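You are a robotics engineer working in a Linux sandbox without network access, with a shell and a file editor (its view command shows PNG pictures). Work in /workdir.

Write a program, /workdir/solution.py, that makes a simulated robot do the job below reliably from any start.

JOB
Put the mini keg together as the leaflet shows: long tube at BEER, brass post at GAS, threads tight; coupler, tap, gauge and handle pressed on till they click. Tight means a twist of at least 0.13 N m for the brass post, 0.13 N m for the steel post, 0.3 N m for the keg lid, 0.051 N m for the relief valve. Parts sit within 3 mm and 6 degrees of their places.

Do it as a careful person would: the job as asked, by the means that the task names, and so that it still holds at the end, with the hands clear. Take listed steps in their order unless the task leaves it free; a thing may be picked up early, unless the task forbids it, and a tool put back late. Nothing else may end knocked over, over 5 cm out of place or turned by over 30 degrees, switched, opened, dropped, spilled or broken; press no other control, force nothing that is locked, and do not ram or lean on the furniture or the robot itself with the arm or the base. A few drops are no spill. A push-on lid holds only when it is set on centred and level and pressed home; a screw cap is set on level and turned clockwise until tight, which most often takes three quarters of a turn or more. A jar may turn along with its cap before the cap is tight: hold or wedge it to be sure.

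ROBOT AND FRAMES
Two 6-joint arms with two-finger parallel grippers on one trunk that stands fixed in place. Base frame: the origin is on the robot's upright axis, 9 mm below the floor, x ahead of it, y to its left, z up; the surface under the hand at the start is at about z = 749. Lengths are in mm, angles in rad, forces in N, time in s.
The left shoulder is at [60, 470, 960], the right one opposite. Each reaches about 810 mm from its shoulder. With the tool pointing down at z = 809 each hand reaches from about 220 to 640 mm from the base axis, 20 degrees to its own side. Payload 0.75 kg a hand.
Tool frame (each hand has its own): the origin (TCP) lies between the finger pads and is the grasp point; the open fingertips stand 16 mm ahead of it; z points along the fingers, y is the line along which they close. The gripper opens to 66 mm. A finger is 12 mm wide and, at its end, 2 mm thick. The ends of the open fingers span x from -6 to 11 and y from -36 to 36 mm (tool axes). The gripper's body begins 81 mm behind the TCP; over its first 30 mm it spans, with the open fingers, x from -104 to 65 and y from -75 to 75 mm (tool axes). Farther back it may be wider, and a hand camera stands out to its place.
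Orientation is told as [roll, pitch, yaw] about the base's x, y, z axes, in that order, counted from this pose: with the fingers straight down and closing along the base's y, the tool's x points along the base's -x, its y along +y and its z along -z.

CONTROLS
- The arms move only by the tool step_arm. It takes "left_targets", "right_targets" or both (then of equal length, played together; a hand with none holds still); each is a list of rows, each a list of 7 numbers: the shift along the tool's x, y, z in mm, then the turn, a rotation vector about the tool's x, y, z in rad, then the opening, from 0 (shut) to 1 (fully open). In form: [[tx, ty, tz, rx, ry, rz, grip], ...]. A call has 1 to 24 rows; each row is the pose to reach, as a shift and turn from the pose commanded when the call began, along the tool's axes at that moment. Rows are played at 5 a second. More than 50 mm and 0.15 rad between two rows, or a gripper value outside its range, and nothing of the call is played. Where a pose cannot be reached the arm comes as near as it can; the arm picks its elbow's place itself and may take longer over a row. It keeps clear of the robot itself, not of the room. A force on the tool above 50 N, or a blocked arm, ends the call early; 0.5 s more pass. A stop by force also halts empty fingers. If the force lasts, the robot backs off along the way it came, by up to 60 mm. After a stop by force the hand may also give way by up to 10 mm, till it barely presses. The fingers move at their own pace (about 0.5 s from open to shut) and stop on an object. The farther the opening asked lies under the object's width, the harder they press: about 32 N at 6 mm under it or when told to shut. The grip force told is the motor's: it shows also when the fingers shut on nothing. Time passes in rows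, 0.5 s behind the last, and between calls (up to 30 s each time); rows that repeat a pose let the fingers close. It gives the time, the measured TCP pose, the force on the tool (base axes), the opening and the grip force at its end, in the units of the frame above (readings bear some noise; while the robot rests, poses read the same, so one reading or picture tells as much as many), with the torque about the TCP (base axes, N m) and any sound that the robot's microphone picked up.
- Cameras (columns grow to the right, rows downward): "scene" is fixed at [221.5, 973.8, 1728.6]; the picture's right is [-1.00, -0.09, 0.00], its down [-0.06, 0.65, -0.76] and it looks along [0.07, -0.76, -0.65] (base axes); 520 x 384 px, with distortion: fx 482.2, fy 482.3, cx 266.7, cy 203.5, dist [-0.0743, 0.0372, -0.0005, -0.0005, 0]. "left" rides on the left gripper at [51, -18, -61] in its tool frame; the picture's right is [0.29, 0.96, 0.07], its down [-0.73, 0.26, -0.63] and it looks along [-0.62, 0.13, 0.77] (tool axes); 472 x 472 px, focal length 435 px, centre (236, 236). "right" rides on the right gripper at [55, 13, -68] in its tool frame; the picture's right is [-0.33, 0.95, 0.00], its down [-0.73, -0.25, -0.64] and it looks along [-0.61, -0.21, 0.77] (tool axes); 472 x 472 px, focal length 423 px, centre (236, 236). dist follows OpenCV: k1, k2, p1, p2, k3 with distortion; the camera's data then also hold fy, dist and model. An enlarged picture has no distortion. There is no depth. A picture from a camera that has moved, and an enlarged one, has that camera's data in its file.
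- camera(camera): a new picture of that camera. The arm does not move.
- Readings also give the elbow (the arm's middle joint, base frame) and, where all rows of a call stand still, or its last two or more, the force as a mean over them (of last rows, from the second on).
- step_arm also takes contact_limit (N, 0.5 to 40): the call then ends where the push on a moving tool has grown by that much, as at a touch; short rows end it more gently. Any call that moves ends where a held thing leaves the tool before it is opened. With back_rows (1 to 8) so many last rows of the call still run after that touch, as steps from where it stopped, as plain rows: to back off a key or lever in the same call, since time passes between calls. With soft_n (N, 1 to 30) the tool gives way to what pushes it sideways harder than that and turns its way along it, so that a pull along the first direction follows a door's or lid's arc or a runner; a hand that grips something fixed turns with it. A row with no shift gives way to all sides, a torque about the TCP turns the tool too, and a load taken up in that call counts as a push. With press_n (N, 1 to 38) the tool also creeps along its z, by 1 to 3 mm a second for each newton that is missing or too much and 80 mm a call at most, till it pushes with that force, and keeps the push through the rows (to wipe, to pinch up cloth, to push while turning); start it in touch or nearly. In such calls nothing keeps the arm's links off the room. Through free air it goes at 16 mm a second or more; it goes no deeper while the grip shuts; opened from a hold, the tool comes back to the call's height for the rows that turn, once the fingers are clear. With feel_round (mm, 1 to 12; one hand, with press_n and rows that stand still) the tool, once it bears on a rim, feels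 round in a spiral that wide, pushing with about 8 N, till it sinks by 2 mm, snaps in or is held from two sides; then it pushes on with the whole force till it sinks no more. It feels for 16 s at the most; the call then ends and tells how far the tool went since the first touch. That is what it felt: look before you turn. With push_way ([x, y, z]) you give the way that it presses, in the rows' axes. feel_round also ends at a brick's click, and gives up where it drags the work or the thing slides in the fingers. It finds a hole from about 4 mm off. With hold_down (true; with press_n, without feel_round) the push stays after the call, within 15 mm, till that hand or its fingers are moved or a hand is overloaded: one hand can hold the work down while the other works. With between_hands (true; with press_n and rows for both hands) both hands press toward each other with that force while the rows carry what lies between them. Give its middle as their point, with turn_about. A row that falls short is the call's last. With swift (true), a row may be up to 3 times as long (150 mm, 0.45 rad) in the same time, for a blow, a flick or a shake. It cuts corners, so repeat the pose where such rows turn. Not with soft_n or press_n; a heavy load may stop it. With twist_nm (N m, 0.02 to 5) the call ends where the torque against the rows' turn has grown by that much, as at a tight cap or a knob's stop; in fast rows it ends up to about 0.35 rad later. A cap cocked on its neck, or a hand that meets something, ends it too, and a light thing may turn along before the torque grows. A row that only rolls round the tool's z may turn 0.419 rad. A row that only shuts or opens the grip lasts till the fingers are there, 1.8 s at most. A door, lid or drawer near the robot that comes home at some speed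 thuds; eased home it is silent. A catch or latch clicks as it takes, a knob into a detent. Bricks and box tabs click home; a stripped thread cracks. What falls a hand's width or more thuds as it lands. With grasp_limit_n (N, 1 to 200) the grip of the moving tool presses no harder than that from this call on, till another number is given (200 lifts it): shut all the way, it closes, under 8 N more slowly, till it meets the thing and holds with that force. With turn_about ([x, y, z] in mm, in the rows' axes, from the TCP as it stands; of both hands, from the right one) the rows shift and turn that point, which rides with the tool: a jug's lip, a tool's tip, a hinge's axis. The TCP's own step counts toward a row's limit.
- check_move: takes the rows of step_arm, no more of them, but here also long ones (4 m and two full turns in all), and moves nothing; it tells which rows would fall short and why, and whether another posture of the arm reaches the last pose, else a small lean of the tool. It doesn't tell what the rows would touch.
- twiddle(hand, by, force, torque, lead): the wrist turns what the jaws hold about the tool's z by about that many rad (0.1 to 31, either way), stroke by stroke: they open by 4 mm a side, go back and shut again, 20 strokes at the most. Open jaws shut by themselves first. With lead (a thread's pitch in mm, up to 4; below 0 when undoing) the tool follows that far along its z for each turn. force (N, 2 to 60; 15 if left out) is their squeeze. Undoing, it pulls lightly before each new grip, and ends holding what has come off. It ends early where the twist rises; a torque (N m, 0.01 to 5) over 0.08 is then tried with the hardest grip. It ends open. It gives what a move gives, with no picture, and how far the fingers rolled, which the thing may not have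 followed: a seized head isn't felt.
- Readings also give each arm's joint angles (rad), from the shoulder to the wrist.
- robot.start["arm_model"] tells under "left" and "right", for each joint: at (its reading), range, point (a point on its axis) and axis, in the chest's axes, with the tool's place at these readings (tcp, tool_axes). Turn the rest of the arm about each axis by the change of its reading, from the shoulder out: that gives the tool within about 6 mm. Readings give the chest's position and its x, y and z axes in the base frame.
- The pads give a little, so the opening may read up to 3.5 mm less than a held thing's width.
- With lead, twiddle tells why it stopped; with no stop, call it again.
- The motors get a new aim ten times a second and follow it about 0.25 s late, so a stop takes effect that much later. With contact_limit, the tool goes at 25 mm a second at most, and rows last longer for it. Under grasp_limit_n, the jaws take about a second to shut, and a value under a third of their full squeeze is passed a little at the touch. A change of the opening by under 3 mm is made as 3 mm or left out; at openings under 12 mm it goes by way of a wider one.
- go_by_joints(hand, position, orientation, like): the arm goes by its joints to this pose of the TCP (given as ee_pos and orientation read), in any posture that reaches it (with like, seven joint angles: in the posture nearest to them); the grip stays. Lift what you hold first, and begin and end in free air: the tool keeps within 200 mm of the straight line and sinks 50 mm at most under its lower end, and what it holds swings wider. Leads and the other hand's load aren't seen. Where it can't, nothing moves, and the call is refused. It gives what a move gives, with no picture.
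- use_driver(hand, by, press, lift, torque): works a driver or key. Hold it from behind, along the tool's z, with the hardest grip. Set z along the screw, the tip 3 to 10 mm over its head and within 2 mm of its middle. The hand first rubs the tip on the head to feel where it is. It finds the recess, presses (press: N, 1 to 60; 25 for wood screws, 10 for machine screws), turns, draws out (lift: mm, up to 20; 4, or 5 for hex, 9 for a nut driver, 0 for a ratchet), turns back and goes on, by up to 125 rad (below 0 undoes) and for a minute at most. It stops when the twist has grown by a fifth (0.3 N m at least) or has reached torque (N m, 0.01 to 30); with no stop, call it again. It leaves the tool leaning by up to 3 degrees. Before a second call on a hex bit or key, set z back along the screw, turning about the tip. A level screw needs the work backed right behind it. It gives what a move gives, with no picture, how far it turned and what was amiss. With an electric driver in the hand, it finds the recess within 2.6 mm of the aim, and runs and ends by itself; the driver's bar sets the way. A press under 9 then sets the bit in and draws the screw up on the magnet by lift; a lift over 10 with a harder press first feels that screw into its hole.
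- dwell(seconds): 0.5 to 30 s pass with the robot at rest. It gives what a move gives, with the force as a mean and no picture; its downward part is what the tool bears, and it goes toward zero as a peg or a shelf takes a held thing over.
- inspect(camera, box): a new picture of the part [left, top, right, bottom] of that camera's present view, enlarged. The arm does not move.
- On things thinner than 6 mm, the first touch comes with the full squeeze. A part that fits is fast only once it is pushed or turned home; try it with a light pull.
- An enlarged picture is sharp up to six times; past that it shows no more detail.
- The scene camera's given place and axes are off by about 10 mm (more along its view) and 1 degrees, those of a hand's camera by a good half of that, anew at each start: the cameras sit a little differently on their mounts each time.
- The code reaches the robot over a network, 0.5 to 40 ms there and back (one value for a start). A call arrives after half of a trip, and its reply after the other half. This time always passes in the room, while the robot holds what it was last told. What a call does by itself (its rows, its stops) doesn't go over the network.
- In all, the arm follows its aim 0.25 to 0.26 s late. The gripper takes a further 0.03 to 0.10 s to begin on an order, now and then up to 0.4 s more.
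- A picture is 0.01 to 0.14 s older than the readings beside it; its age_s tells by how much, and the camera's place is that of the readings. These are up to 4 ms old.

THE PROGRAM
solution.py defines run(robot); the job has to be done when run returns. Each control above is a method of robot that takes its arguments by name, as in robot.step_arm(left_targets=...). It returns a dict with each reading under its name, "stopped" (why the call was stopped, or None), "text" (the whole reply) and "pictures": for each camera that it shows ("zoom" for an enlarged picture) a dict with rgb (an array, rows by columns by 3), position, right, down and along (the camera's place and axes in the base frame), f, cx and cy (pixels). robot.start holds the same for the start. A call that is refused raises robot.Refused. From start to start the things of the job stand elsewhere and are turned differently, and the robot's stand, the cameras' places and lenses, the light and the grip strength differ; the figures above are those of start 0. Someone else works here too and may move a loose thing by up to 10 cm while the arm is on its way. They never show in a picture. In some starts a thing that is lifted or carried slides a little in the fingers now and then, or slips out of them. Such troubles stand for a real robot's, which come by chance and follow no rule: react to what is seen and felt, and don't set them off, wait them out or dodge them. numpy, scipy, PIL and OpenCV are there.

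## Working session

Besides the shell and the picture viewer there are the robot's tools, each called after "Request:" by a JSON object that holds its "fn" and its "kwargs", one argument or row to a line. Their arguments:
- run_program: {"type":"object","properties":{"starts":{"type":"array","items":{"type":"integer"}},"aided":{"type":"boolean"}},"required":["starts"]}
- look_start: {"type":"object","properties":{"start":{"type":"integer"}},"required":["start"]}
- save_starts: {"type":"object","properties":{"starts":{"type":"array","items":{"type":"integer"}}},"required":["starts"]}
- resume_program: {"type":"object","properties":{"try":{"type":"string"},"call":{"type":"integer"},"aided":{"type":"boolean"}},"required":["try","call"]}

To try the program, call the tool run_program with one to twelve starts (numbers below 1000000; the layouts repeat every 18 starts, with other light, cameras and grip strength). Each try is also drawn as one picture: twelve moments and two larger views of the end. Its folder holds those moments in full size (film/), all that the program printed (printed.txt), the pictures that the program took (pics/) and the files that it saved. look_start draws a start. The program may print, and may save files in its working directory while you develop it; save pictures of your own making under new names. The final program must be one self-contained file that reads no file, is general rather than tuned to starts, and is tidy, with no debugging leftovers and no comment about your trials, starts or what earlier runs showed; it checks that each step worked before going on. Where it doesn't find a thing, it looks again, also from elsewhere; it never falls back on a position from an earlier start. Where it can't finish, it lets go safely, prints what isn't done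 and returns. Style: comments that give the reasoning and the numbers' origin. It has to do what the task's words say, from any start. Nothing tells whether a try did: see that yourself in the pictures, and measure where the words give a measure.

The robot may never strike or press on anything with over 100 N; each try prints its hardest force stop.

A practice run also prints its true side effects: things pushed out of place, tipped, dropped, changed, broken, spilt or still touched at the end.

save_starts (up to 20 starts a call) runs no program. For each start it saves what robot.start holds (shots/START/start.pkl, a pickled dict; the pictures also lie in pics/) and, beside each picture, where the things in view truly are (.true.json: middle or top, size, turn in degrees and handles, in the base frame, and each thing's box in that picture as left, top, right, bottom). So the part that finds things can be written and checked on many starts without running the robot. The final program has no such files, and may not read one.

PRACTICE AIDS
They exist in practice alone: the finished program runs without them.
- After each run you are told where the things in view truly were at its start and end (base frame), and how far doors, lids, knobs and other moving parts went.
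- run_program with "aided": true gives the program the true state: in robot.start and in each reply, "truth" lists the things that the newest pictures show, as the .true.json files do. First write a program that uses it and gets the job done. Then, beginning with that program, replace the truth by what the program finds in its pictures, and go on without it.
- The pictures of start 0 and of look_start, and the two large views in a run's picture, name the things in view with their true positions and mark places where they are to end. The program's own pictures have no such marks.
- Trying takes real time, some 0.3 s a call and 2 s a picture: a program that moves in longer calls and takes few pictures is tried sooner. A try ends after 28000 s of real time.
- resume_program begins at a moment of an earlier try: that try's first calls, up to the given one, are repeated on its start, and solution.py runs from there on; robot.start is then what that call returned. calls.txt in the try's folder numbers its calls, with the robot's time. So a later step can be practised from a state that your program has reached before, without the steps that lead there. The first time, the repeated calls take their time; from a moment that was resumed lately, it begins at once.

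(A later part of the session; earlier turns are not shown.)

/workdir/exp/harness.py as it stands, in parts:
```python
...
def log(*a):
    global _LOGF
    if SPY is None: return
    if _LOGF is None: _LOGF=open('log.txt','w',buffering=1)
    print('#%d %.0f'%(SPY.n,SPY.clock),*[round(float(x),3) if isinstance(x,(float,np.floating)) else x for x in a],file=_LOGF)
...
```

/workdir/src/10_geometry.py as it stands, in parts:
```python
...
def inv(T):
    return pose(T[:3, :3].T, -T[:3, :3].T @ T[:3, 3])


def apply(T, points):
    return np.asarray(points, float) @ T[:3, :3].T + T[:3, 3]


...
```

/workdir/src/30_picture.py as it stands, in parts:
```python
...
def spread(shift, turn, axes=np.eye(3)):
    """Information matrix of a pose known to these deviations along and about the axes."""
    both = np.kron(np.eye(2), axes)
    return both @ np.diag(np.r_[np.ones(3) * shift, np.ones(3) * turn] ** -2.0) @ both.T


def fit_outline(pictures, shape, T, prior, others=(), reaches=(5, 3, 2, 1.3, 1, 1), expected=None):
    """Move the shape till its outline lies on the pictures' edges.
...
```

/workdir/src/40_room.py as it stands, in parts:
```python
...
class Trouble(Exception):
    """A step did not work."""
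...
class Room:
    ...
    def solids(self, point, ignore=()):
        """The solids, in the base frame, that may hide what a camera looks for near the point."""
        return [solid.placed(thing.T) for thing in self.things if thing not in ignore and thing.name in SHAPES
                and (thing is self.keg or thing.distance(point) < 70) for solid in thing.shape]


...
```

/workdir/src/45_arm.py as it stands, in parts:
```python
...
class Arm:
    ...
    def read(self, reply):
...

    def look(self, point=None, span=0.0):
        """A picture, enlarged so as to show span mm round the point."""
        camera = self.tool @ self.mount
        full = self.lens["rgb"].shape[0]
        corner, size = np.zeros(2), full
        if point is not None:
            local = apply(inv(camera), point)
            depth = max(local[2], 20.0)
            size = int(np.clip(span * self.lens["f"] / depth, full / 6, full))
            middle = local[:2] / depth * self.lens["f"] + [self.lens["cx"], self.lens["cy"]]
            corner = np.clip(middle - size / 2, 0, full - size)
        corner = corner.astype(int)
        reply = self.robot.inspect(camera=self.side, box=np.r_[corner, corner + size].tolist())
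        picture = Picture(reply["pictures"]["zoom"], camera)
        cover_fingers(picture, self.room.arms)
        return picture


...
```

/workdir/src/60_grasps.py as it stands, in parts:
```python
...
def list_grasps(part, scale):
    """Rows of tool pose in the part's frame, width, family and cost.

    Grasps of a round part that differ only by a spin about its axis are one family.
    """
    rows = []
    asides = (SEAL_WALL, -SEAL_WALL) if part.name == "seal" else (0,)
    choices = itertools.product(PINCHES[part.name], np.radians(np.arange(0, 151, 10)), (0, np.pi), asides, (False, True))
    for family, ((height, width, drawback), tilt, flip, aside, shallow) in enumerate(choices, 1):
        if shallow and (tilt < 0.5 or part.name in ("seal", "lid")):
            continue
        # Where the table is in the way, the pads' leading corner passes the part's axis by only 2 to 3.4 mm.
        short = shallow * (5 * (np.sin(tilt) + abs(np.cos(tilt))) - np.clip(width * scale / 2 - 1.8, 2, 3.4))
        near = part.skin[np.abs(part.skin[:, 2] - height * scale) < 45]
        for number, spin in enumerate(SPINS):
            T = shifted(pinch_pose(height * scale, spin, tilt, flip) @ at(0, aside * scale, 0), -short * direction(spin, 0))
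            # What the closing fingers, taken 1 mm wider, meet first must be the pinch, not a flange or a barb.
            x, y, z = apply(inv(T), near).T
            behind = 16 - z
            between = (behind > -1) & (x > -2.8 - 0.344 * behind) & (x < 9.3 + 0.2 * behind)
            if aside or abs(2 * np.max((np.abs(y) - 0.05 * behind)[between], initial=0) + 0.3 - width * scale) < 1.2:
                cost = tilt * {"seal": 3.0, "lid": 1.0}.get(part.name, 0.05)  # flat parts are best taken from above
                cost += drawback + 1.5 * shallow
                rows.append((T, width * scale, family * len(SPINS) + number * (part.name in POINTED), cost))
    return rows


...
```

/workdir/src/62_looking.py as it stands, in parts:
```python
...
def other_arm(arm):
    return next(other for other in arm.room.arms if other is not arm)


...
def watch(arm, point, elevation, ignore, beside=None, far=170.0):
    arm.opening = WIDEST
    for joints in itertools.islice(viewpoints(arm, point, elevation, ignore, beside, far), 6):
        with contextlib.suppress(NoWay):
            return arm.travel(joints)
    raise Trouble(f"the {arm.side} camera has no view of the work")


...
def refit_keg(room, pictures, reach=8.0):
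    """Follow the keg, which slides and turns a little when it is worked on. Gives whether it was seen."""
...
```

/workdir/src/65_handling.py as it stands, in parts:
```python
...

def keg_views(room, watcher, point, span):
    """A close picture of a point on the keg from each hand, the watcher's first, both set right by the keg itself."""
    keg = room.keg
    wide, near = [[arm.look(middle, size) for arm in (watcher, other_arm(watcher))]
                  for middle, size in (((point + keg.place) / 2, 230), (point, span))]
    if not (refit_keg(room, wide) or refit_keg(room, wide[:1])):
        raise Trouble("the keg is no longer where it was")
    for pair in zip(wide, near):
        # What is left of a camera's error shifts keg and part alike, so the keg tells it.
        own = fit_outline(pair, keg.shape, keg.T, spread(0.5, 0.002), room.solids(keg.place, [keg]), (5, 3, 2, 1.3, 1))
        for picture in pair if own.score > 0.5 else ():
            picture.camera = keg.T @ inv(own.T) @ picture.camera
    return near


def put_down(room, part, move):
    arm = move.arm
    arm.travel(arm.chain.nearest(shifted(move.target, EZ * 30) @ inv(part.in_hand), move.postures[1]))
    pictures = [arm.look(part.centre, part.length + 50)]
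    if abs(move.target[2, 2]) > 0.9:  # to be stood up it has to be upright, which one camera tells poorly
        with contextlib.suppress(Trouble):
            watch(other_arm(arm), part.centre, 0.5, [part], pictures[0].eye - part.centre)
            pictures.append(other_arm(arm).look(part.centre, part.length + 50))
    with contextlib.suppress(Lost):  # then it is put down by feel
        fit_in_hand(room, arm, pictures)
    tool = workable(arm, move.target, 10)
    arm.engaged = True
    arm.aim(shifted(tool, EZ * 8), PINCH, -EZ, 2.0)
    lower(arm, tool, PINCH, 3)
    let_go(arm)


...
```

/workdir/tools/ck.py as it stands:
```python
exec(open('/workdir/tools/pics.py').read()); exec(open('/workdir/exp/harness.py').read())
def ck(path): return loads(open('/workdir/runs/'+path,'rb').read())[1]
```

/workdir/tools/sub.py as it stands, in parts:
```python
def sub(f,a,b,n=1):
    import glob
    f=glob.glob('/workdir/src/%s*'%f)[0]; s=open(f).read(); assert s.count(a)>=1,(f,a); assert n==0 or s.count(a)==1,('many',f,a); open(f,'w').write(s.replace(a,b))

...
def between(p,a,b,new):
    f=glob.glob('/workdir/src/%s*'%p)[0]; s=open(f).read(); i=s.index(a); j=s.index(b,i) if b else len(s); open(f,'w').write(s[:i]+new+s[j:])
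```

```bash
cd /workdir && cat src/62_looking.py src/75_keg.py src/80_job.py
```

```text
# ---------------------------------------------------------------------------
# Finding things: where to look from, and what to make of the pictures.
# ---------------------------------------------------------------------------
def park(arm):
    """Fold the arm back over its own side of the table, where the other never comes."""
    home = np.array([-0.15 * arm.sign, -0.55, 2.0, 0, 1.3, 0])
    if norm((arm.joints - home)[:3]) > 0.1:
        arm.travel(home, rest=0)


def other_arm(arm):
    return next(other for other in arm.room.arms if other is not arm)


def arms_near(room, point):
    return sorted(room.arms, key=lambda arm: norm(arm.shoulder - point))


def free_arm(room, point):
    """The nearer arm with an empty hand, once the other is out of its way."""
    arm = next(arm for arm in arms_near(room, point) if not arm.held)
    park(other_arm(arm))
    return arm


def viewpoints(arm, point, elevation, ignore, beside, far):
    """Postures from which the camera sees the point, best at right angles to another line of sight."""
    room, other = arm.room, other_arm(arm)
    elevations = np.unique(np.clip(elevation + np.array([-0.45, -0.2, 0, 0.25, 0.55]), 0.15, 1.5))
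    choices = np.array(list(itertools.product(far + np.array([0, 80, 180, 310]), SPINS, elevations)))
    rays = direction(choices[:, 1], choices[:, 2]).T
    sight = point + rays[:, None] * np.linspace(25, choices[:, 0], 25).T[..., None]
    sight = np.concatenate([sight, np.zeros(sight.shape[:2] + (1,))], -1)
    theirs = other.balls(other.joints)[0]
    gaps = np.minimum(room.clearance(sight, [*ignore, *room.unknown, "table"], 25.0),
                      (cdist(sight[:, 1:].reshape(-1, 4)[:, :3], theirs[:, :3]) - theirs[:, 3]).reshape(len(sight), -1).min(1))
    costs = (25 - gaps) / 8 + choices[:, 0] / 300 + 2 * np.abs(choices[:, 2] - elevation)
    if beside is not None:
        costs += 4 * (rays @ unit(beside)) ** 2
    rolls = turns_about_z(SPINS[::2]) @ inv(arm.mount)
    tools = np.array([aimed(arm, eye, point, 0) @ arm.mount for eye in sight[:, -1, :3]])[:, None] @ rolls
    joints = arm.chain.solutions(tools)
    costs = costs[:, None, None] + 0.25 * norm(joints - arm.joints)
    usable = (leeway(joints) > 0.08) & (np.abs(joints[..., 4]) > 0.4) & (outreach(joints) > 0.25)
    joints = joints[usable][np.argsort(costs[usable])]
    for first in range(0, len(joints), 100):
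        clear = np.flatnonzero(arm.clearance(joints[first:first + 100], opening=WIDEST) > 40)
        if len(clear):
            yield joints[first + clear[0]]


def watch(arm, point, elevation, ignore, beside=None, far=170.0):
    arm.opening = WIDEST
    for joints in itertools.islice(viewpoints(arm, point, elevation, ignore, beside, far), 6):
        with contextlib.suppress(NoWay):
            return arm.travel(joints)
    raise Trouble(f"the {arm.side} camera has no view of the work")


def calibrate(room):
    calibration, keg = Calibration(room), room.keg
    with room.unsurveyed():
        for arm in room.arms:
            park(arm)
            if not calibration.see_fingers(arm):
                watch(arm, np.array([350, room.chance.uniform(200, 500) * arm.sign, room.table]), 1.3, [], far=400)
                if not calibration.see_fingers(arm):  # against another background
                    raise Trouble(f"the {arm.side} camera does not see its fingers")
        for arm in room.arms:
            for x, y, elevation in ((450, 0, 1.0), (380, -150, 1.2), (380, 150, 1.2), (550, 0, 1.3), (450, 330, 1.1), (450, -330, 1.1)):
                if not calibration.sightings[arm]:
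                    guess = np.array([x, y, keg.place[2]]) if calibration.first_guess is None else keg.place + [0, y / 6, 0]
                    watch(arm, guess, elevation, [keg], far=430)
                    calibration.see_keg(arm, keg)
            if not calibration.sightings[arm]:
                raise Trouble("the keg is not found")
            for joints in calibration.views(arm, keg, 12):
                with contextlib.suppress(Trouble):
                    arm.travel(joints)
                    calibration.see_keg(arm, keg)
            park(arm)
    misfit = calibration.residuals(calibration.values).std()  # about 0.8 when all is well
    log("cal", room.scale, room.table, keg.place, misfit, [len(s) for s in calibration.sightings.values()])
    if misfit > 1.8 or min(map(len, calibration.sightings.values())) < 9:
        raise Trouble("the views of the keg disagree")


def refit_keg(room, pictures, reach=8.0):
    """Follow the keg, which slides and turns a little when it is worked on. Gives whether it was seen."""
    keg, start = room.keg, room.keg.T
    for turn in (0, -0.12, 0.12, -0.24, -0.36, -0.48):  # screwing turns it clockwise
        room.move_keg(start @ pose(rz(turn)))
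        fit = locate(pictures, keg.shape, keg.T, reach, spread([reach, reach, 0.01], [1e-4, 1e-4, 0.08]), room.solids(keg.place, [keg]))
        log("  keg", fit.score, fit.count, difference(fit.T, start)[[0, 1, 5]])
        if fit.score > 0.5:
            break
    room.move_keg(pose(rz(heading(fit.T[:3, 0])), np.r_[fit.T[:2, 3], start[2, 3]]) if fit.score > 0.5 else start)
    return fit.score > 0.5


def find_keg(room):
    """Look at the keg where it was; if it is not there, search from farther and farther."""
    keg, beside = room.keg, None
    for far in (280, 400, 450, 500):
        arm = free_arm(room, keg.place)
        watch(arm, keg.place, 1.1, [keg, *room.fitted], beside, far)
        picture = arm.look(keg.place, far)
        beside = (picture.eye - keg.place) * [1, 1, 0]
        fit = spot_keg(room, picture)
        if fit.score > 0.4:
            room.move_keg(pose(rz(heading(fit.T[:3, 0])), picture.on_level(picture.project(fit.T[:3, 3]), keg.place[2])))
        if refit_keg(room, [picture]):
            return
    raise Trouble("the keg is not found")


def close_ups(room, point, span, ignore, far):
    """Two pictures of a place, from directions as different as can be."""
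    arm, pictures = free_arm(room, point), []
    for _ in range(2):
        watch(arm, point, 0.9, ignore, pictures[0].eye - point if pictures else None, far)
        pictures.append(arm.look(point, span))
    return pictures


def overlap(part, T, other, theirs):
    apart = cdist(apply(T, part.skin[::20]), apply(theirs, other.skin[::20]))
    return min(apart.min(0).mean(), apart.min(1).mean()) < 9


def allot(missing, finds):
    """Share out the places where something was seen among the missing parts, so that the fits add up best."""
    places = []
    for part, fit in sorted(finds, key=lambda find: -find[1].score):
        fits = next((fits for first, T, fits in places if overlap(part, fit.T, first, T)), {})
        if not fits:
            places.append((part, fit.T, fits))
        fits.setdefault(part.name, fit)
    gains = np.array([[fits[part.name].score - LIKELY if part.name in fits else 0 for *_, fits in places] for part in missing])
    return {missing[i]: places[j][2][missing[i].name] for i, j in zip(*linear_sum_assignment(-gains)) if gains[i, j] > 0}


def survey(room):
    """Map the table, and find the loose parts whose places are not known."""
    pictures = []
    for arm in room.arms:
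        park(arm)
    with room.unsurveyed():
        for arm in room.arms:
            for x, y in ((330, 540), (330, 320), (330, 100), (600, 100), (600, 320), (600, 540)):
                scatter = np.r_[room.chance.uniform(-40, 40, 2), 0]  # another survey sees behind other things
                watch(arm, np.array([x, y * arm.sign, room.table]) + scatter, 1.5, room.things, far=430)
                pictures.append(arm.look())
            park(arm)
        plan = TableMap(room, pictures)
        room.forget(*room.holders, room.backdrop, *(part for part in room.loose if part.in_hand is None and plan.lacks(part)))
        room.top, room.backdrop = plan.top, Thing("backdrop", [Backdrop(plan.behind)], at(0, 0, room.table))
        seen = filter(plan.find_holder, (Thing(name, sized(name, room.scale)) for name in ("rack", "board")))
        room.holders = list({holder.name: holder for holder in [*room.holders, *seen]}.values())
        room.things += [room.backdrop, *room.holders]
        # Each spot is the point under it, how far round it to search, and the picture's middle height and span.
        spots = []
        for holder in room.holders:
            places, look = (SLOTS, (7, 45, 100)) if holder.name == "rack" else ((-66, 0, 66), (36, 20, 140))
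            spots += [(apply(holder.T, EX * x * room.scale), *look) for x in places]
        spots += [(foot, 30, 15, 140) for foot in plan.spots()]
        spots += [(apply(room.keg.T, 55 * direction(angle, 0)), 40, 15, 160) for angle in SPINS[3::6]]
        missing = [part for part in room.loose if part not in room.things]
        finds, chosen = [], {}
        for foot, reach, height, span in spots:
            sure = [part for part, fit in chosen.items() if fit.score > SURE]
            if len(sure) == len(missing):
                break
            with contextlib.suppress(Trouble):
                views = close_ups(room, foot + EZ * height, span, room.loose + room.holders, 320)
                log("SPOT", foot.round(1).tolist(), reach)
                for part in {part.name: part for part in missing}.values():
                    fit = recognise(room, views, part, foot, reach)
                    if fit.score > 0.15:
                        log("   ", part.name, fit.score, np.array(fit.parts), fit.count, apply(fit.T, part.middle))
                    if fit.score > LIKELY and not any(overlap(part, fit.T, other, other.T)
                                                      for other in room.loose + room.fitted if other not in missing):
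                        finds.append((part, fit))
            chosen = allot(missing, finds)
    for part, fit in chosen.items():
        log("found", part.name, fit.score, apply(fit.T, part.middle), fit.T[2, :3])
        part.T = fit.T
        room.things.append(part)


def examine(room, part):
    """Measure a loose part's pose from near by. Gives whether it is where it was."""
    foot = np.r_[part.centre[:2], room.keg.place[2] if part.centre[2] > room.keg.place[2] else room.table]
    pictures = close_ups(room, part.centre, part.length + 70, [part], 170 + part.length / 2)
    fit = recognise(room, pictures, part, foot, 7 if part.name in RACKED and part.T[2, 2] > 0.9 else 22)
    log("examine", part.name, fit.score, np.array(getattr(fit, "parts", 0)), difference(fit.T, part.T)[:3], fit.T[2, :3])
    if fit.score > LIKELY:
        part.T = fit.T
    else:
        room.forget(part)
    return fit.score > LIKELY
# ---------------------------------------------------------------------------
# Bringing the keg within reach. A hand that points straight down, as it must
# for screwing, gets 550 mm from its shoulder at the height of the keg's top.
# ---------------------------------------------------------------------------
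UPRIGHT_REACH = 550.0


def on_table(room, thing):
    return thing in room.holders or thing in room.things and thing in room.loose and not thing.perched and (
        thing.centre[2] < room.keg.place[2] - 40)


def stand_costs(room, poses):
    """How awkward the keg is to work on in each of the poses; infinite where it can't be."""
    seats = carried(np.c_[np.outer([0, -PORT, PORT], EX) * room.scale, np.zeros(3)], poses)[..., None, :2]
    away = norm(seats - [arm.shoulder[:2] for arm in room.arms])
    near, far = away.min(-1), away.max((-1, -2))  # the nearer arm screws, but either may bring the part
    costs = ((np.maximum(near - [500, 480, 480], 0) / 50) ** 2).sum(-1) + (np.maximum(far - 590, 0) / 60) ** 2
    for part in room.loose:
        if part.cramped and on_table(room, part):
            costs += (np.maximum(KEG_RADIUS * room.scale + 130 - norm(poses[..., :2, 3] - part.centre[:2]), 0) / 20) ** 2
    return np.where((near.max(-1) < UPRIGHT_REACH) & (far < 780), costs, np.inf)


def off_track(points, start, ends):
    """How far each of the points is from the straight tracks between a start and each of the ends, seen from above."""
    ways, points = (ends - start)[..., None, :2], (points - start)[:, :2]
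    shares = np.clip((points * ways).sum(-1) / np.maximum((ways ** 2).sum(-1), 1e-9), 0, 1)
    return norm(points - shares[..., None] * ways)


def keg_stand(room, stuck):
    """The best pose for the keg, and the loose parts that are in its way there. The stuck ones can't be moved."""
    keg, radius = room.keg, KEG_RADIUS * room.scale
    places = np.array(list(itertools.product(np.arange(290, 500, 10), np.arange(-250, 251, 10), keg.place[2:])))
    places = places[on_grid(distance_to(~room.top), places) > radius - 5]
    poses = np.array([at(*place) for place in places])[:, None] @ turns_about_z(SPINS) @ pose(keg.T[:3, :3])
    costs = stand_costs(room, poses) + norm(places - keg.place)[:, None] / 150 + 0.5 * np.abs(wrap(SPINS))
    blocking = {}
    for thing in room.things:
        if on_table(room, thing):
            corners = thing.shape[0].corners[:4] if thing in room.holders else None
            points = apply(thing.T, thing.balls[:, :3] if corners is None else np.vstack(np.linspace(corners, np.roll(corners, 1, 0), 12)))
            # A hand needs 50 mm beside the keg; what is already near its start may stay so while it moves off.
            passed = off_track(points, keg.place, places).min(1) < min(radius + 15, norm((points - keg.place)[:, :2]).min() - 1)
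            blocking[thing] = passed | (cdist(places[:, :2], points[:, :2]).min(1) < radius + (50 if corners is None else 25))
            costs[blocking[thing]] += 100 if thing in stuck or thing in room.holders else 1.2
    best = np.unravel_index(costs.argmin(), costs.shape)
    log("stand", poses[best][:3, 3], wrap(SPINS[best[1]]), costs[best], stand_costs(room, keg.T), [thing.name for thing, blocks in blocking.items() if blocks[best[0]]])
    if costs[best] > 100:
        raise Trouble("there is no room for the keg within reach")
    return poses[best], [thing for thing, blocks in blocking.items() if blocks[best[0]]], costs[best]


def place_keg(room):
    """Slide the keg to a good place, by its neck, unless it stands nearly as well."""
    keg, stuck, searched = room.keg, [], False
    for _ in range(14):
        target, in_way, cost = keg_stand(room, stuck)
        settled = room.fitted and not any(part.cramped for part in room.loose)  # then a move risks more than it gains
        if stand_costs(room, keg.T) < cost + (10 if settled else 1.0):
            return
        if any(part not in room.things for part in room.loose) and not searched:  # it might lie in the way
            survey(room)
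            searched = True
            continue
        if in_way:
            try:
                set_aside(room, in_way[0], lambda spots: off_track(spots, keg.place, target[:3, 3]) - KEG_RADIUS * room.scale)
            except Unreachable:
                stuck.append(in_way[0])
            continue
        height, width = (14, 55.6) if any(part.name == "lid" for part in room.fitted) else (11, 45.4)
        pinches = [(pinch_pose(height * room.scale, *turns), width * room.scale)
                   for turns in itertools.product(SPINS, np.radians(np.arange(0, 61, 10)), (0, np.pi))]
        room.move_keg(drag(room, keg, pinches, target))
        find_keg(room)
    raise Trouble("the keg does not come within reach")
# ---------------------------------------------------------------------------
# The job.
# ---------------------------------------------------------------------------
TRIES = 8  # for each step


def disengage(room):
    """Get the hands off whatever they were at. A part that is still in the fingers stays there."""
    for arm in room.arms:
        if arm.held:
            arm.grip(arm.opening)
            if arm.width < 0.8:
                room.forget(arm.held)
                arm.held.in_hand = arm.held = None
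        if arm.engaged and not arm.held:
            let_go(arm)
        elif arm.engaged or arm.held and arm.held.seat.entry * room.scale + room.keg.place[2] > arm.held.place[2]:
            arm.engaged = False
            arm.line(shifted(arm.tool, EZ * LIFT), 8)


def make_room(room, part):
    """Clear away the nearest neighbour of a part that no grasp gets at. The keg keeps off it from now on."""
    part.cramped = True
    near = [other for other in room.loose if other is not part and on_table(room, other) and other.distance(part.centre) < 150]
    for other in sorted(near, key=lambda other: other.distance(part.centre)):
        with contextlib.suppress(Unreachable):
            return set_aside(room, other, lambda spots: norm(spots - part.centre) - 160)


def persist(room, step, *arguments):
    """Do a step; after trouble, tidy up, look again and try anew."""
    trouble = None
    for attempt in range(TRIES):
        try:
            if trouble:
                disengage(room)
                if room.parts:
                    find_keg(room)
                for arm in room.arms:
                    if arm.held and (isinstance(trouble, Lost) or attempt % 3 == 0):
                        set_aside(room, arm.held)
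                if isinstance(trouble, Unreachable) and room.at_work:
                    make_room(room, room.at_work)
            return step(room, *arguments)
        except (Trouble, ValueError) as error:
            log("TROUBLE", error, __import__("traceback").format_exc() if not isinstance(error, Trouble) else "")
            trouble = error
    raise trouble


def find_parts(room):
    room.parts = room.parts or [Part(seat, room.scale) for seat in SEATS]
    for _ in range(3):  # a part that is still missing then may be hidden behind the keg, and is searched for in its turn
        survey(room)
        if len(room.holders) == 2 and all(part in room.things for part in room.parts):
            break


def fit_up_to(room, last):
    """Fit a part, and before it any earlier one that has come off again."""
    for part in room.parts[:room.parts.index(last) + 1]:
        if not part.done:
            for arm in room.arms:
                if arm.held not in (None, part):
                    set_aside(room, arm.held)
            room.at_work = part
            over_seat = norm((part.place - room.seat_pose(part.seat, 0)[:3, 3])[:2]) < 12
            if over_seat and part in room.loose and part.in_hand is None and not part.perched:
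                room.forget(part)
            if part not in room.things:  # one that slipped from the fingers may have dropped onto its seat
                room.things.append(part)
                room.fitted.append(part)
                part.T = room.seat_pose(part.seat, part.seat.loose)
                with contextlib.suppress(Trouble):
                    check_seat(room, part)
            if part.in_hand is None:
                place_keg(room)
            if part not in room.fitted:
                set_on(room, part)
            fasten(room, part)
            part.done = True


def withdraw(room):
    """Leave the hands empty and clear of the work."""
    with contextlib.suppress(Trouble):
        disengage(room)
    for arm in room.arms:
        with contextlib.suppress(Trouble):
            if arm.held:
                set_aside(room, arm.held)
    for arm in room.arms:
        with contextlib.suppress(Trouble):
            park(arm)


def run(robot):
    room = Room()
    for side in ("left", "right"):
        Arm(robot, side, room)
    try:
        persist(room, calibrate)
        persist(room, find_parts)
        for part in room.parts:
            persist(room, fit_up_to, part)
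        print("The keg is put together.")
    except (Trouble, ValueError) as trouble:
        done = [part.seat for part in room.parts if part.done]
        print(f"Gave up: {trouble}. Not done: {', '.join(seat.name for seat in SEATS if seat not in done)}.")
    withdraw(room)
```

```bash
cd /workdir && tools/L 044 39 280 420 | cut -c1-200 | grep -v "   aim" | head -70; cat tools/ck2.py; cat exp/job.py; cat tools/build.py
```

```text
#280 haul [8.83 -5.43 -0.14 -0.00 -0.00 -0.01] [10.9 4.3 -6.5] [0.03 -0.13 -0.11]
#281 haul [9.49 -6.51 -0.09 -0.00 -0.00 -0.01] [10.1 4.5 -5.1] [-0.03 -0.02 -0.06]
#282 haul [8.62 -5.67 -0.20 -0.00 -0.00 -0.02] [10.7 5.6 -6.6] [-0.21 0.04 0.03]
#283 haul [9.94 -5.19 -0.22 -0.00 -0.00 -0.02] [9.8 3.6 -6.6] [0.22 -0.17 -0.25]
#290 keg 0.84 383.90 [-0.00 0.01 -0.]
#290 stand [340. 10. 909.11] 0.26 1.14 1.51 []
#291 TRUTH keg [([347.0, 11.0, 839.0], 66.0, 0, [749.0, 929.0])]
#292 CHECKPOINT keg 292
#292 ===== long tube
#292 stand [340. 10. 909.11] 0.26 1.14 1.51 []
#296 examine long tube 0.75 [0.61 0.76 0.98] [0.56 0.37 0.19] [0.00 0.00 1.]
#296 plan long tube left 1.45 True tilt 1.22 8.52 [378.39 79.08 797.72] 1.0
#298 relook 0.85 74.58 [-0.59 -0.44 -0.00 -0.00 0.00 0.]
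#300 aim [-0.39 0.48 -0.14]
#301 in [-0.34 0.58 -0.16]
#303 squeeze long tube 7.0 8.52 [0. 0. 0.]
#310 keg 0.72 379.74 [0.02 0.02 -0.00]
#310 in hand 0.77 28.99 0.8 [1.84 -1.64 0.91 -0.01 -0.01 -0.] [65.00 -3.55 29.20]
#310 sits [4.84 29.20 0.01 -1.82]
#312 aim [0.21 0.14 0.41]
#316 keg 0.68 411.05 [-0.00 0.00 -0.]
#316 in hand 0.73 38.62 0.8 [2.81 -2.51 -1.89 -0.02 -0.01 -0.] [61.96 -3.29 12.55]
#316 sits [3.86 12.55 0.02 -1.83]
#318 aim [0.42 0.56 0.33]
#320 aim [0.25 -0.47 -0.01]
#322 aim [-0.49 0.33 0.15]
#324 aim [0.27 -0.46 -0.04]
#326 aim [0.47 0.63 -0.76]
#330 keg 0.67 423.89 [0.10 -0.00 0.00]
#330 in hand 0.67 38.45 0.8 [1.22 -1.45 -1.50 -0.00 -0.00 0.] [62.70 -1.76 11.85]
#330 sits [2.00 11.85 0.01 -1.84]
#332 aim [0.33 0.86 0.45]
#334 aim [-0.54 -0.55 -0.34]
#336 aim [1.22 0.05 -0.12]
#338 aim [-0.14 -0.02 0.37]
#342 keg 0.71 432.03 [-0.06 0.00 -0.]
#342 in hand 0.67 38.45 0.8 [1.41 -1.60 -2.56 -0.01 -0.01 0.] [61.95 -1.66 11.92]
#342 sits [2.11 11.92 0.01 -1.83]
#344 aim [-0.18 -0.31 0.57]
#346 aim [-0.03 -0.05 0.03]
#350 keg 0.67 439.40 [-0.10 -0.04 -0.00]
#350 in hand 0.68 38.44 0.8 [1.42 -1.22 -2.40 -0.01 -0.00 0.] [62.33 -1.46 11.75]
#350 sits [1.73 11.75 0.01 -1.83]
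#352 aim [1.14 0.58 -0.16]
#354 aim [-0.87 -0.63 0.18]
#356 aim [-0.54 -1.01 0.06]
#358 aim [-0.01 0.55 -0.14]
#360 aim [0.07 0.12 -0.16]
#364 keg 0.68 446.64 [0.14 0.01 0.00]
#364 in hand 0.59 38.44 0.8 [1.30 -1.52 -2.03 -0.01 -0.01 0.] [62.09 -1.71 11.91]
#364 sits [2.1 11.91 0.01 -1.84]
#366 aim [-0.47 -0.51 0.07]
#368 aim [0.64 0.38 0.04]
#370 aim [1.12 1.22 0.11]
#372 aim [-0.06 -0.45 -0.15]
#374 aim [0.21 0.28 0.34]
#378 keg 0.69 448.36 [-0.02 0.00 0.]
#378 in hand 0.53 38.49 0.8 [2.06 -2.51 -2.05 -0.02 -0.01 0.00] [61.80 -2.67 12.34]
#378 sits [3.24 12.34 0.02 -1.82]
#380 aim [-0.05 -0.12 -0.04]
#384 keg 0.69 454.31 [-0.1 -0.04 -0.00]
#384 in hand 0.48 36.38 0.8 [-3.34 3.92 1.29 0.02 0.02 -0.00] [64.74 4.16 14.97]
#384 sits [5.32 14.97 0.03 -1.83]
#386 aim [0.57 -0.40 0.66]
#388 aim [-0.13 0.56 -0.26]
#390 aim [-0.30 -0.26 -0.50]
#392 aim [0.44 0.24 0.34]
#394 aim [-0.44 0.25 -0.81]
#398 keg 0.65 443.33 [-0.04 0.11 -0.00]
#398 in hand 0.56 36.37 0.8 [-4.16 4.32 2.61 0.03 0.02 -0.00] [64.77 5.43 15.46]
exec(open('/workdir/tools/ck.py').read())
import time
log=lambda *a:print(*[round(float(x),2) if isinstance(x,(float,np.floating)) else x for x in a])
def fresh(path):
    room=ck(path)
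    room.parts[:2]=sorted(room.parts[:2],key=lambda p:p.name)
    for i,old in enumerate(room.parts):
        new=Part(SEATS[i],room.scale); new.T=old.T; old.__dict__=new.__dict__
    return room
def at_call(run,cp,n):
    """room as believed at picture call n"""
    room=fresh('%s/ck_%s.pkl'%(run,cp)); a,b=run.split('_start'); d,C,looks,F=load_run(a+':'+b)
    r=[c[3] for k,c in sorted(C.items()) if k<=n and 'left_ee_pos' in c[3]][-1]
    for arm in room.arms: arm.held=None; arm.read(r)
    left=list(room.parts); room.forget(*room.parts)
    for name,T,h in looks[n]['things']:
        if name=='keg': room.keg.T=T
        p=next((p for p in left if p.name==name),None)
        if p:
            left.remove(p); p.T=T; p.in_hand=None; room.things.append(p)
            if h: arm=min(room.arms,key=lambda a:norm(a.tool[:3,3]-p.centre)); arm.held=p; p.in_hand=inv(arm.tool)@T
    return room,(lambda *ns:[get_pic(looks,F,k) for k in ns])
def why(room,p,k=3):
    g=Grasps(room,p); T=p.T@g.poses
    for arm in room.arms:
        c,J=reach_costs(arm,T,opening_for(g.widths),LIFT,room.things+['table']); ok=np.flatnonzero(np.isfinite(c)); print(arm.side,len(ok),sorted(set(np.degrees(np.arccos(-g.poses[ok,2,2])).round().tolist())))
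        if len(ok):
            b=arm.balls(J[ok],opening_for(g.widths[ok])); b[...,3]+=np.where(b[...,3]>0,6,0)
            G={t if t=='table' else t.name:room.clearance(b,[o for o in room.things+['table'] if o is not t]) for t in room.things+['table'] if t is not p}
            m=np.min(list(G.values()),0)
            for i in np.argsort(-m)[:k]: print('   ',c[ok[i]].round(1),np.degrees(np.arccos(-g.poses[ok[i],2,2])).round(),apply(g.poses[ok[i]],PINCH).round(),{n:float(v[i].round(1)) for n,v in G.items() if v[i]<8})
            c2,_=reach_costs(arm,T,opening_for(g.widths),LIFT,[p]); print('  free',np.isfinite(c2).sum())
TN={'short tube':'short gas tube','long tube':'long dip tube','poppet':'poppet','brass post':'brass post','steel post':'steel post','seal':'lid seal','lid':'keg lid','valve':'relief valve','coupler':'gas coupler','tap':'beer tap','gauge':'pressure gauge','handle':'tap handle','keg':'mini keg'}
STOP=None
def tr(robot,*names):
    if not robot.truth: return
    robot.camera(camera='scene')
    for n in names: log('TRUTH',n,[(t['centre'],t['yaw'],t['tilt'],t['foot_top_z']) for t in robot.truth.get(TN[n],[])])
def main(robot,room):
    if room is None:
        room=Room(); [Arm(robot,s,room) for s in('left','right')]; room.stage=0
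    try:
        if room.stage<1: persist(room,calibrate); room.stage=1; checkpoint('cal',room)
        if room.stage<2:
            persist(room,find_parts); room.stage=2; checkpoint('found',room)
            miss=[p.name for p in room.parts if p not in room.things]
            if miss: print('missing',miss)
        if STOP=='found': return
        if room.stage<3: persist(room,place_keg); room.stage=3; tr(robot,'keg'); checkpoint('keg',room)
        if STOP=='keg': return
        for i,part in enumerate(room.parts):
            if part.done: continue
            log('=====',part.name); persist(room,fit_up_to,part); tr(robot,part.name,'keg'); checkpoint('p%d'%i,room)
            if STOP==i: return
        print('DONE')
    except Trouble as t: print('GAVE UP',t,room.at_work and room.at_work.name)
    withdraw(room)
#!/usr/bin/env python3
"""build.py exp/eN.py [checkpoint file] -> dev solution.py"""
import sys,glob,base64
s='\n\n'.join(open(f).read() for f in sorted(glob.glob('/workdir/src/*.py')))+'\n\n'+open('/workdir/exp/harness.py').read()
for a in sys.argv[1:]:
    s+='\nRESUME=%r\n'%base64.b64encode(open(a,'rb').read()) if a.endswith('.pkl') else '\n'+open(a).read()
compile(s,'solution.py','exec'); open('/workdir/solution.py','w').write(s)
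```

```bash
cd /workdir && cat src/55_recognise.py; grep -h "plan long tube" runs/04[14]_start*/log.txt | cut -c1-150
```

```text
# ---------------------------------------------------------------------------
# Telling which part lies at a spot, and how.
# ---------------------------------------------------------------------------
LIKELY, SURE = 0.27, 0.38


def sample(image, pixels):
    index = np.clip(np.round(pixels), 0, np.array(image.shape[1::-1]) - 1).astype(int)
    return image[index[..., 1], index[..., 0]]


def hue(logs):
    """Red against green and green against blue, which light and shade leave alone."""
    return -np.diff(logs, axis=-1)


def ramp(value, start, end):
    return np.clip((value - start) / (end - start), 0, 1)


def colour_match(pictures, part, T, others):
    """The share of the part's visible surface that has its colour."""
    pick = slice(None, None, len(part.skin) // 300 + 1)
    points, normals, names = part.skin[pick] + 0.2 * part.normals[pick], part.normals[pick], part.colours[pick]
    matches, weights = [0.8], [0.3]  # the benefit of the doubt, for a standing steel tube that only mirrors the table
    for picture in pictures:
        eye, pixels = apply(inv(T), picture.eye), picture.project(apply(T, points))
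        logs = sample(picture.logs, pixels)
        red, yellow = hue(logs).T
        facing = (unit(eye - points) * normals).sum(1)
        # A surface that mirrors the ceiling is lighter than one that mirrors the table, and only there is steel plain.
        mirrored = (2 * facing[:, None] * normals - unit(eye - points)) @ T[2, :3]
        light = logs[:, 1] - np.median(picture.logs[::8, ::8, 1]) - 0.45 * mirrored
        plain = ramp(np.hypot(red, yellow) + 0.1 * mirrored, 0.42, 0.24)
        likeness = {"red": ramp(red, 0.4, 0.65), "blue": ramp(-red - yellow, 0.3, 0.55), "wood": ramp(red, 0.22, 0.34),
                    "brass": ramp(yellow, 0.2, 0.48) * ramp(red, 0.7, 0.5), "steel": plain, "white": plain * ramp(light, -0.3, 0),
                    "grey": plain * ramp(light, -0.6, 0), "black": plain * ramp(light, 0.1, -0.5)}
        telling = (facing > 0.3) & (names != "hole") & ((names != "steel") | (mirrored > 0.1)) & picture.shows(pixels)
        telling[telling] = unhidden(points[telling], eye, part.shape) & unhidden(apply(T, points[telling]), picture.eye, others)
        for name in set(names[telling]):
            matches.append(likeness[name][telling & (names == name)].mean())
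            weights.append(np.sum(telling & (names == name)) ** 0.5)  # so a small patch of another colour still counts
    return np.average(matches, weights=weights)


def resting_places(room, part, foot, reach):
    """The part's resting poses near the point foot, each with the heights that it may have there."""
    tops = {0.0}
    for holder in room.holders:
        tops |= {block.corners[0, 2] for block in holder.shape
                 if isinstance(block, Block) and block.distance(apply(inv(holder.T), foot)) < reach}
    for rest in part.rests:
        upright = rest[2, 2] > 0.99
        heights = set() if upright and part.name in TOPPLY else set(tops)
        if upright and part.name in RACKED and max(tops) > 25:
            heights.add(RACKED[part.name] * room.scale)
        turn = 2 * np.pi if part.name in POINTED or abs(rest[2, 2]) < 0.99 else 1.0 if "post" in part.name else 0.01
        for yaw in np.arange(0, turn, min(0.25, 11 / part.length)) if heights else ():
            yield pose(rz(yaw), foot) @ rest, sorted(heights)


def recognise(room, pictures, part, foot, reach):
    """The best fit of the part within reach of the point foot. Its score is that of outline and colour together."""
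    others = room.solids(foot, [part])
    cells = [int(np.clip(2.2 / picture.mm_per_pixel(foot), 3, 9)) for picture in pictures]
    steps = np.linspace(-reach, reach, int(reach * 1.5))
    offsets = np.array(list(itertools.product(steps, steps, [0])))
    starts = []
    for T, heights in resting_places(room, part, foot, reach):
        T, shifts = shifted(T, EZ * heights[0]), np.vstack([offsets + EZ * (height - heights[0]) for height in heights])
        middle, total = apply(T, part.middle), 0
        for picture, cell in zip(pictures, cells):
            slides = (picture.project(middle + shifts) - picture.project(middle)) / cell
            far = int(min(np.abs(slides).max() + 1, FARTHEST_SLIDE))
            total = total + sample(slide_scores(picture, part.shape, T, far, (), cell), slides + far) / len(pictures)
        starts.append((total.max(), shifted(T, shifts[total.argmax()])))
    starts = sorted(starts, key=lambda start: -start[0])[:10]
    starts = [(score * (0.3 + 0.7 * colour_match(pictures, part, T, others)), T) for score, T in starts]
    best = Fit(part.T)
    for score, T in sorted(starts, key=lambda start: -start[0])[:3]:
        if score > 0.2:
            leaning = part.name == "seal" and T[2, 2] < 0.99  # then its tilt is only a guess
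            fit = refine(pictures, part.shape, T, spread([5, 5, 0.7], [0.03, 0.03, 0.2]) / (8 if leaning else 1), others)
            fit.parts = score, fit.score, colour_match(pictures, part, fit.T, others)
            fit.score *= (0.3 + 0.7 * colour_match(pictures, part, fit.T, others)) * ramp(fit.count, 15, 68)  # little in view tells little
            # The rack's brown sides and edges can pass for a part that would lie inside it.
            upper = apply(fit.T, part.skin[part.skin[:, 2] > (0.7 * part.length if fit.T[2, 2] > 0.9 else 0)][::10])
            if all(holder.shape[0].distance(apply(inv(holder.T), upper)).min() > -3 for holder in room.holders):
                best = max(best, fit, key=lambda fit: fit.score)
    return best


def spot_keg(room, picture):
    """The best fit of the keg anywhere in a picture: first the round body, then the heading, by the yellow ring."""
    body, top = room.keg.shape[:1], room.keg.place[2]
    level = spread([30, 30, 30], [0.04, 0.04, 0.15])
    starts = []
    for place in picture.on_level(list(itertools.product(*np.outer(picture.size, np.linspace(0.1, 0.9, 5)))), top):
        for score, shift in slide(picture, body, at(*place), 70, cell=7):
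            starts.append((score, at(*picture.on_level(picture.project(place) + shift, top))))
    around = spins(EZ, np.arange(12) * np.pi / 6)[..., 0]
    ring = (around * 15.2 - PORT * EX) * room.scale
    yellow = hue(picture.logs)[..., 1] * picture.free
    best = Fit(room.keg.T)
    for _, T in sorted(starts, key=lambda start: -start[0])[:4]:
        T = fit_outline([picture], body, T, level, (), (12, 9, 6, 4, 3, 2, 1.3)).T
        T = max((T @ pose(rz(yaw)) for yaw in np.arange(0, 2 * np.pi, 0.03)),
                key=lambda turned: sample(yellow, picture.project(apply(turned, ring))).mean())
        fit = fit_outline([picture], room.keg.shape, T, level)
        rings = [np.percentile(sample(yellow, picture.project(apply(fit.T, ring * side))), 70) for side in (1, -1)]
        if rings[0] > rings[1] + 0.3 and fit.count > 100:
            best = max(best, fit, key=lambda fit: fit.score)
    return best
#224 426 plan long tube left 1.63 True tilt 1.047 7.617 [272.561 -82.585 776.501] 1.0
#228 446 plan long tube left 1.72 True tilt 1.396 8.147 [360.8   -87.991 790.144] 1.0
#206 414 plan long tube left 1.47 True tilt 0.873 8.5 [249.594  33.373 784.659] 1.0
#340 688 plan long tube left 1.783 True tilt 1.047 7.653 [332.46  -85.599 783.619] 1.0
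#224 446 plan long tube left 1.57 True tilt 1.396 8.619 [308.742 -34.568 781.824] 1.0
#287 537 plan long tube left 1.635 True tilt 1.222 8.179 [352.086 -72.996 782.797] 1.0
#261 485 plan long tube left 1.48 True tilt 1.396 7.694 [303.445  40.235 784.246] 1.0
#271 496 plan long tube left 2.889 True tilt 0.873 7.773 [ 366.2   -174.235  779.62 ] 1.0
#250 482 plan long tube left 2.015 True tilt 1.047 7.607 [ 262.422 -189.113  793.795] 1.0
#219 425 plan long tube left 2.916 True tilt 0.873 8.197 [ 318.811 -190.021  788.185] 1.0
#373 533 plan long tube left 10.798 False tilt 0.915 6.8 [573.492  -0.016 743.082] 0.61
#477 708 plan long tube left 13.294 False tilt 1.92 8.197 [261.293 157.957 744.052] 0.019
#505 755 plan long tube left 5.844 True tilt 0.873 8.197 [ 318.622 -190.009  788.185] 1.0
#219 443 plan long tube left 1.896 True tilt 1.396 8.196 [ 248.017 -148.567  788.144] 1.0
#239 441 plan long tube left 1.63 True tilt 1.047 7.627 [279.99  -81.304 776.576] 1.0
#296 567 plan long tube left 1.453 True tilt 1.222 8.528 [378.396  79.087 797.726] 1.0
#458 673 plan long tube left 0.65 True tilt 1.21 7.0 [378.396  79.073 797.726] 1.0
#606 770 plan long tube left 0.659 True tilt 1.175 7.0 [378.382  78.943 797.726] 1.0
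#745 879 plan long tube left 8.592 True tilt 1.178 7.0 [476.256 485.592 751.392] 0.383
#836 1048 plan long tube left 2.692 True tilt 1.571 8.528 [378.451  79.234 797.726] 1.0
#242 470 plan long tube left 1.583 True tilt 1.396 7.825 [353.156 -62.18  777.728] 1.0
#221 450 plan long tube left 1.556 True tilt 1.222 8.316 [377.891 106.138 786.196] 1.0
#230 451 plan long tube left 1.723 True tilt 1.396 8.146 [358.167 -86.045 790.329] 1.0
#198 410 plan long tube left 1.474 True tilt 0.873 8.5 [249.805  33.94  784.544] 1.0
#257 503 plan long tube left 1.709 True tilt 1.396 7.731 [354.575 -70.382 777.507] 1.0
#315 580 plan long tube left 1.708 True tilt 1.047 7.933 [321.741 -70.314 792.315] 1.0
#301 561 plan long tube left 1.593 True tilt 1.047 8.254 [326.374 -55.913 780.707] 1.0
#220 436 plan long tube left 2.057 True tilt 1.047 7.768 [380.884 -97.622 775.971] 1.0
#231 470 plan long tube left 1.613 True tilt 1.222 7.877 [355.811 -68.874 782.924] 1.0
```

```bash
cd /workdir && cp -r src old/src_ctx9 && cat tools/sub.py && python3 - <<'E'
exec(open('tools/sub.py').read())
sub('60','''                cost += drawback + 1.5 * shallow
''','''                cost += drawback + 1.5 * shallow
                cost += (T[2, 0] < -0.1) * height / 100  # with its camera underneath, the hand can't see the seat
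''')
between('65','def keg_views(','def put_down(','''def keg_views(room, watcher, point, span):
    """Two close pictures of a point on the keg, both set right by the keg itself.

    The first is the watcher's. So is the second, from another side, if the other hand's camera is turned away.
    """
    keg = room.keg

    def wide_and_near(arm):
        return arm.look((point + keg.place) / 2, 230), arm.look(point, span)

    pairs, second = [wide_and_near(watcher)], other_arm(watcher)
    if not second.faces(point):
        watch(watcher, point, 0.4, [keg, room.at_work], (watcher.eye - point) * [1, 1, 0])
        second = watcher
        log("  second view")
    pairs.append(wide_and_near(second))
    wide, near = zip(*pairs)
    if not (refit_keg(room, wide) or refit_keg(room, wide[:1])):
        raise Trouble("the keg is no longer where it was")
    for pair in pairs:
        # What is left of a camera's error shifts keg and part alike, so the keg tells it.
        own = fit_outline(pair, keg.shape, keg.T, spread(0.5, 0.002), room.solids(keg.place, [keg]), (5, 3, 2, 1.3, 1))
        for picture in pair if own.score > 0.5 else ():
            picture.camera = keg.T @ inv(own.T) @ picture.camera
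    return near


''')
E
grep -n "cover_fingers" src/*.py; cat exp/harness.py
```

```text
def sub(f,a,b,n=1):
    import glob
    f=glob.glob('/workdir/src/%s*'%f)[0]; s=open(f).read(); assert s.count(a)>=1,(f,a); assert n==0 or s.count(a)==1,('many',f,a); open(f,'w').write(s.replace(a,b))

import glob
def between(p,a,b,new):
    f=glob.glob('/workdir/src/%s*'%p)[0]; s=open(f).read(); i=s.index(a); j=s.index(b,i) if b else len(s); open(f,'w').write(s[:i]+new+s[j:])
src/45_arm.py:310:        cover_fingers(picture, self.room.arms)
src/45_arm.py:314:def cover_fingers(picture, arms, holder=None):
src/65_handling.py:92:        cover_fingers(picture, room.arms, arm)
# ===== DEV HARNESS =====
import pickle, io, time, base64, sys, zlib
np.set_printoptions(precision=3,suppress=True,linewidth=220)
_LOGF=None; SPY=None
def log(*a):
    global _LOGF
    if SPY is None: return
    if _LOGF is None: _LOGF=open('log.txt','w',buffering=1)
    print('#%d %.0f'%(SPY.n,SPY.clock),*[round(float(x),3) if isinstance(x,(float,np.floating)) else x for x in a],file=_LOGF)
class Spy:
    def __init__(s,robot,n=0):
        s.r=robot; s.start=robot.start; s.Refused=robot.Refused; s.n=n; s.calls=[]; s.truth={}; s.clock=robot.start.get('clock',0); s.note(robot.start); s.looks={}
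    def note(s,r):
        k={}
        for t in r.get('truth') or []: k.setdefault(t['name'],[]).append(t)
        s.truth.update(k)
    def __getattr__(s,name):
        f=getattr(s.r,name)
        def call(**k):
            try: r=f(**k)
            except s.Refused: log('REFUSED',name,np.round(k.get('like',0),2)); raise
            s.n+=1; s.note(r); s.clock=r.get('clock',s.clock)
            s.calls.append((s.n,name,k,{a:(b if a!='pictures' else {c:{x:y for x,y in p.items() if x!='rgb'} for c,p in b.items()}) for a,b in r.items()}))
            known=('stopped','text','clock','truth','pictures','taken')
            ex={a:b for a,b in r.items() if a not in known and not a.startswith(('left_','right_','chest')) and 'joints allow' not in a}
            if r['stopped'] or (ex and name not in('inspect','check_move','camera')): log('  >>',name,r['stopped'],ex)
            return r
        return call
class _P(pickle.Pickler):
    def persistent_id(s,o):
        if isinstance(o,Spy): return 'SPY'
        if isinstance(o,type) and globals().get(o.__name__) is o and o.__module__==Spy.__module__: return o.__name__
        if isinstance(o,np.ndarray) and o.size>100000 and o.dtype==np.uint8: return 'BIG'
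class _U(pickle.Unpickler):
    def persistent_load(s,i): return np.zeros((472,472,3),np.uint8) if i=='BIG' else globals()[i]
def dumps(o):
    b=io.BytesIO(); _P(b,4).dump(o); return zlib.compress(b.getvalue())
def loads(b): return _U(io.BytesIO(zlib.decompress(b))).load()
def checkpoint(name,state):
    SPY.dwell(seconds=0.5)
    open('ck_%s.pkl'%name.replace(' ','_'),'wb').write(dumps((SPY.n,state,SPY.truth))); log('CHECKPOINT',name,SPY.n)
_look=Arm.look
def _spy_look(s,*a,**k):
    p=_look(s,*a,**k); p.number=SPY.n
    SPY.looks[SPY.n]=dict(side=s.side,camera=p.camera,f=p.f,centre=p.centre,tool=s.tool,joints=s.joints,width=s.width,scale=s.room.scale,table=s.room.table,things=[(t.name,t.T,t.in_hand is not None) for t in s.room.things])
    return p
Arm.look=_spy_look
RESUME=None; BANK=None
def run(robot):
    global SPY
    SPY=Spy(robot); state=None; t0=time.process_time(); w0=time.time()
    if RESUME:
        SPY.n,state,tr=loads(base64.b64decode(RESUME)); SPY.truth={**tr,**SPY.truth}
    elif BANK:
        key='%.0f_%.0f'%tuple(robot.start['left_ee_pos'][:2])
        _,state,tr=loads(open('/workdir/bank/%s_%s.pkl'%(key,BANK),'rb').read()); SPY.truth={**tr,**SPY.truth}
        for arm in state.arms:
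            arm.read(robot.start); arm.way=np.zeros(6); arm.command=arm.joints-arm.lag(arm.joints,arm.way); arm.opening=arm.width
        state.parts[:2]=sorted(state.parts[:2],key=lambda p:p.name)
        for i,old in enumerate(state.parts):
            new=Part(SEATS[i],state.scale); new.T=old.T; old.__dict__=new.__dict__
    try: main(SPY,state)
    finally:
        pickle.dump((SPY.calls,SPY.looks),open('calls.pkl','wb')); print('calls',SPY.n,'clock',SPY.clock,'cpu %.0f'%(time.process_time()-t0),'wall %.0f'%(time.time()-w0))
```

```bash
cd /workdir && python3 - <<'E'
exec(open('tools/sub.py').read())
sub('65','''        watch(watcher, point, 0.4, [keg, room.at_work], (watcher.eye - point) * [1, 1, 0])
        second = watcher
''','''        with contextlib.suppress(Trouble):
            watch(watcher, point, 0.4, [keg, room.at_work], (watcher.eye - point) * [1, 1, 0])
            second = watcher
''')
sub('45','''    def look(self, point=None''','''    def faces(self, point):
        """Whether a point lies in the camera's view, or just beside it."""
        local = apply(inv(self.tool @ self.mount), point)
        return np.abs(local[:2]).max() * self.lens["f"] < 1.2 * local[2] * self.lens["cx"]

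    def look(self, point=None''')
E
cat tools/T; tools/T 044 | cut -c1-260 | head -60
```

```text
#!/bin/bash
# T RUN: troubles
for d in /workdir/runs/$1_start*; do echo "== ${d##*start}"; grep -h "TROUBLE\|=====\|>> " $d/log.txt | grep -v "torque grew\|snap" | sed -E 's/^(#[0-9]+) [0-9]+/\1/; s/TROUBLE the /!/; s/===== //; s/  */ /g; s/arm was refused a move: it found no way there; nothing moved/REFUSED/' | cut -c1-110 | uniq | tr '\n' '|'; echo; done
== 37
#214 long tube|#280 short tube|#339 poppet|#404 poppet|#460 brass post|#585 steel post|#732 seal|#787 lid|#917 valve|#1074 coupler|#1214 tap|#1268 !right camera has no view of the work |#1318 gauge|#1423 handle|
== 38
#233 long tube|#291 short tube|#342 poppet|#392 poppet|#445 brass post|#578 steel post|#746 seal|#829 lid|#949 valve|#1084 coupler|#1099 >> step_arm stopped in row 6 (right hand): the held thing left the tool; the commanded pose is now the m|#1099 !right arm w
== 39
#292 long tube|#454 !long tube does not go on |#601 !long tube does not go on |#741 !long tube does not go on |#759 >> step_arm None {'heard': 'thud'}|#914 short tube|#968 poppet|#1021 poppet|#1068 brass post|#1202 steel post|#1333 seal|#1467 !seal hangs on th
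== 40
#237 long tube|#308 short tube|#356 poppet|#408 poppet|#456 brass post|#584 steel post|#747 seal|#805 lid|#937 valve|#1080 coupler|#1151 tap|#1249 gauge|#1346 handle|
== 41
#217 long tube|#280 short tube|#327 poppet|#374 poppet|#432 brass post|#572 steel post|#746 seal|#889 !seal hangs on the neck's rim |#893 TROUBLE no grasp brings the seal to its place |#964 lid|#1118 valve|#1279 coupler|#1299 >> step_arm stopped in row 4 (left
== 42
#224 long tube|#279 short tube|#329 poppet|#378 poppet|#430 brass post|#552 steel post|#718 seal|#845 !seal hangs on the neck's rim |#848 TROUBLE no grasp brings the seal to its place |#880 lid|#1006 valve|#1137 coupler|#1255 tap|#1349 gauge|#1445 handle|
== 43
#194 long tube|#251 short tube|#304 poppet|#356 poppet|#410 brass post|#561 steel post|#579 >> step_arm stopped in row 6 (left hand): the held thing left the tool; the commanded pose is now the mea|#579 !left arm was stopped: stopped in row 6 (left hand): the 
== 44
#252 long tube|#309 short tube|#360 poppet|#408 poppet|#472 brass post|#595 steel post|#720 seal|#778 !seal does not sit on its seat |#783 TROUBLE no grasp brings the seal to its place |#871 !seal hangs on the neck's rim |#874 TROUBLE no grasp brings the seal 
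== 45
#309 long tube|#369 short tube|#427 poppet|#472 poppet|#517 brass post|#657 steel post|#822 seal|#896 lid|#1022 valve|#1157 coupler|#1250 tap|#1322 gauge|#1413 handle|
== 46
#297 long tube|#356 short tube|#410 poppet|#457 poppet|#508 brass post|#634 steel post|#694 !left arm has no free way |#776 seal|#836 lid|#983 valve|#1106 coupler|#1197 tap|#1272 gauge|#1374 handle|
== 47
#215 long tube|#273 short tube|#332 poppet|#377 poppet|#433 brass post|#447 >> step_arm stopped in row 9 (left hand): the held thing left the tool; the commanded pose is now the mea|#447 !left arm was stopped: stopped in row 9 (left hand): the held thing left 
== 48
#226 long tube|#282 short tube|#338 poppet|#390 poppet|#450 brass post|#576 steel post|#703 seal|#779 lid|#891 valve|#1026 coupler|#1130 tap|#1220 gauge|#1312 handle|
```

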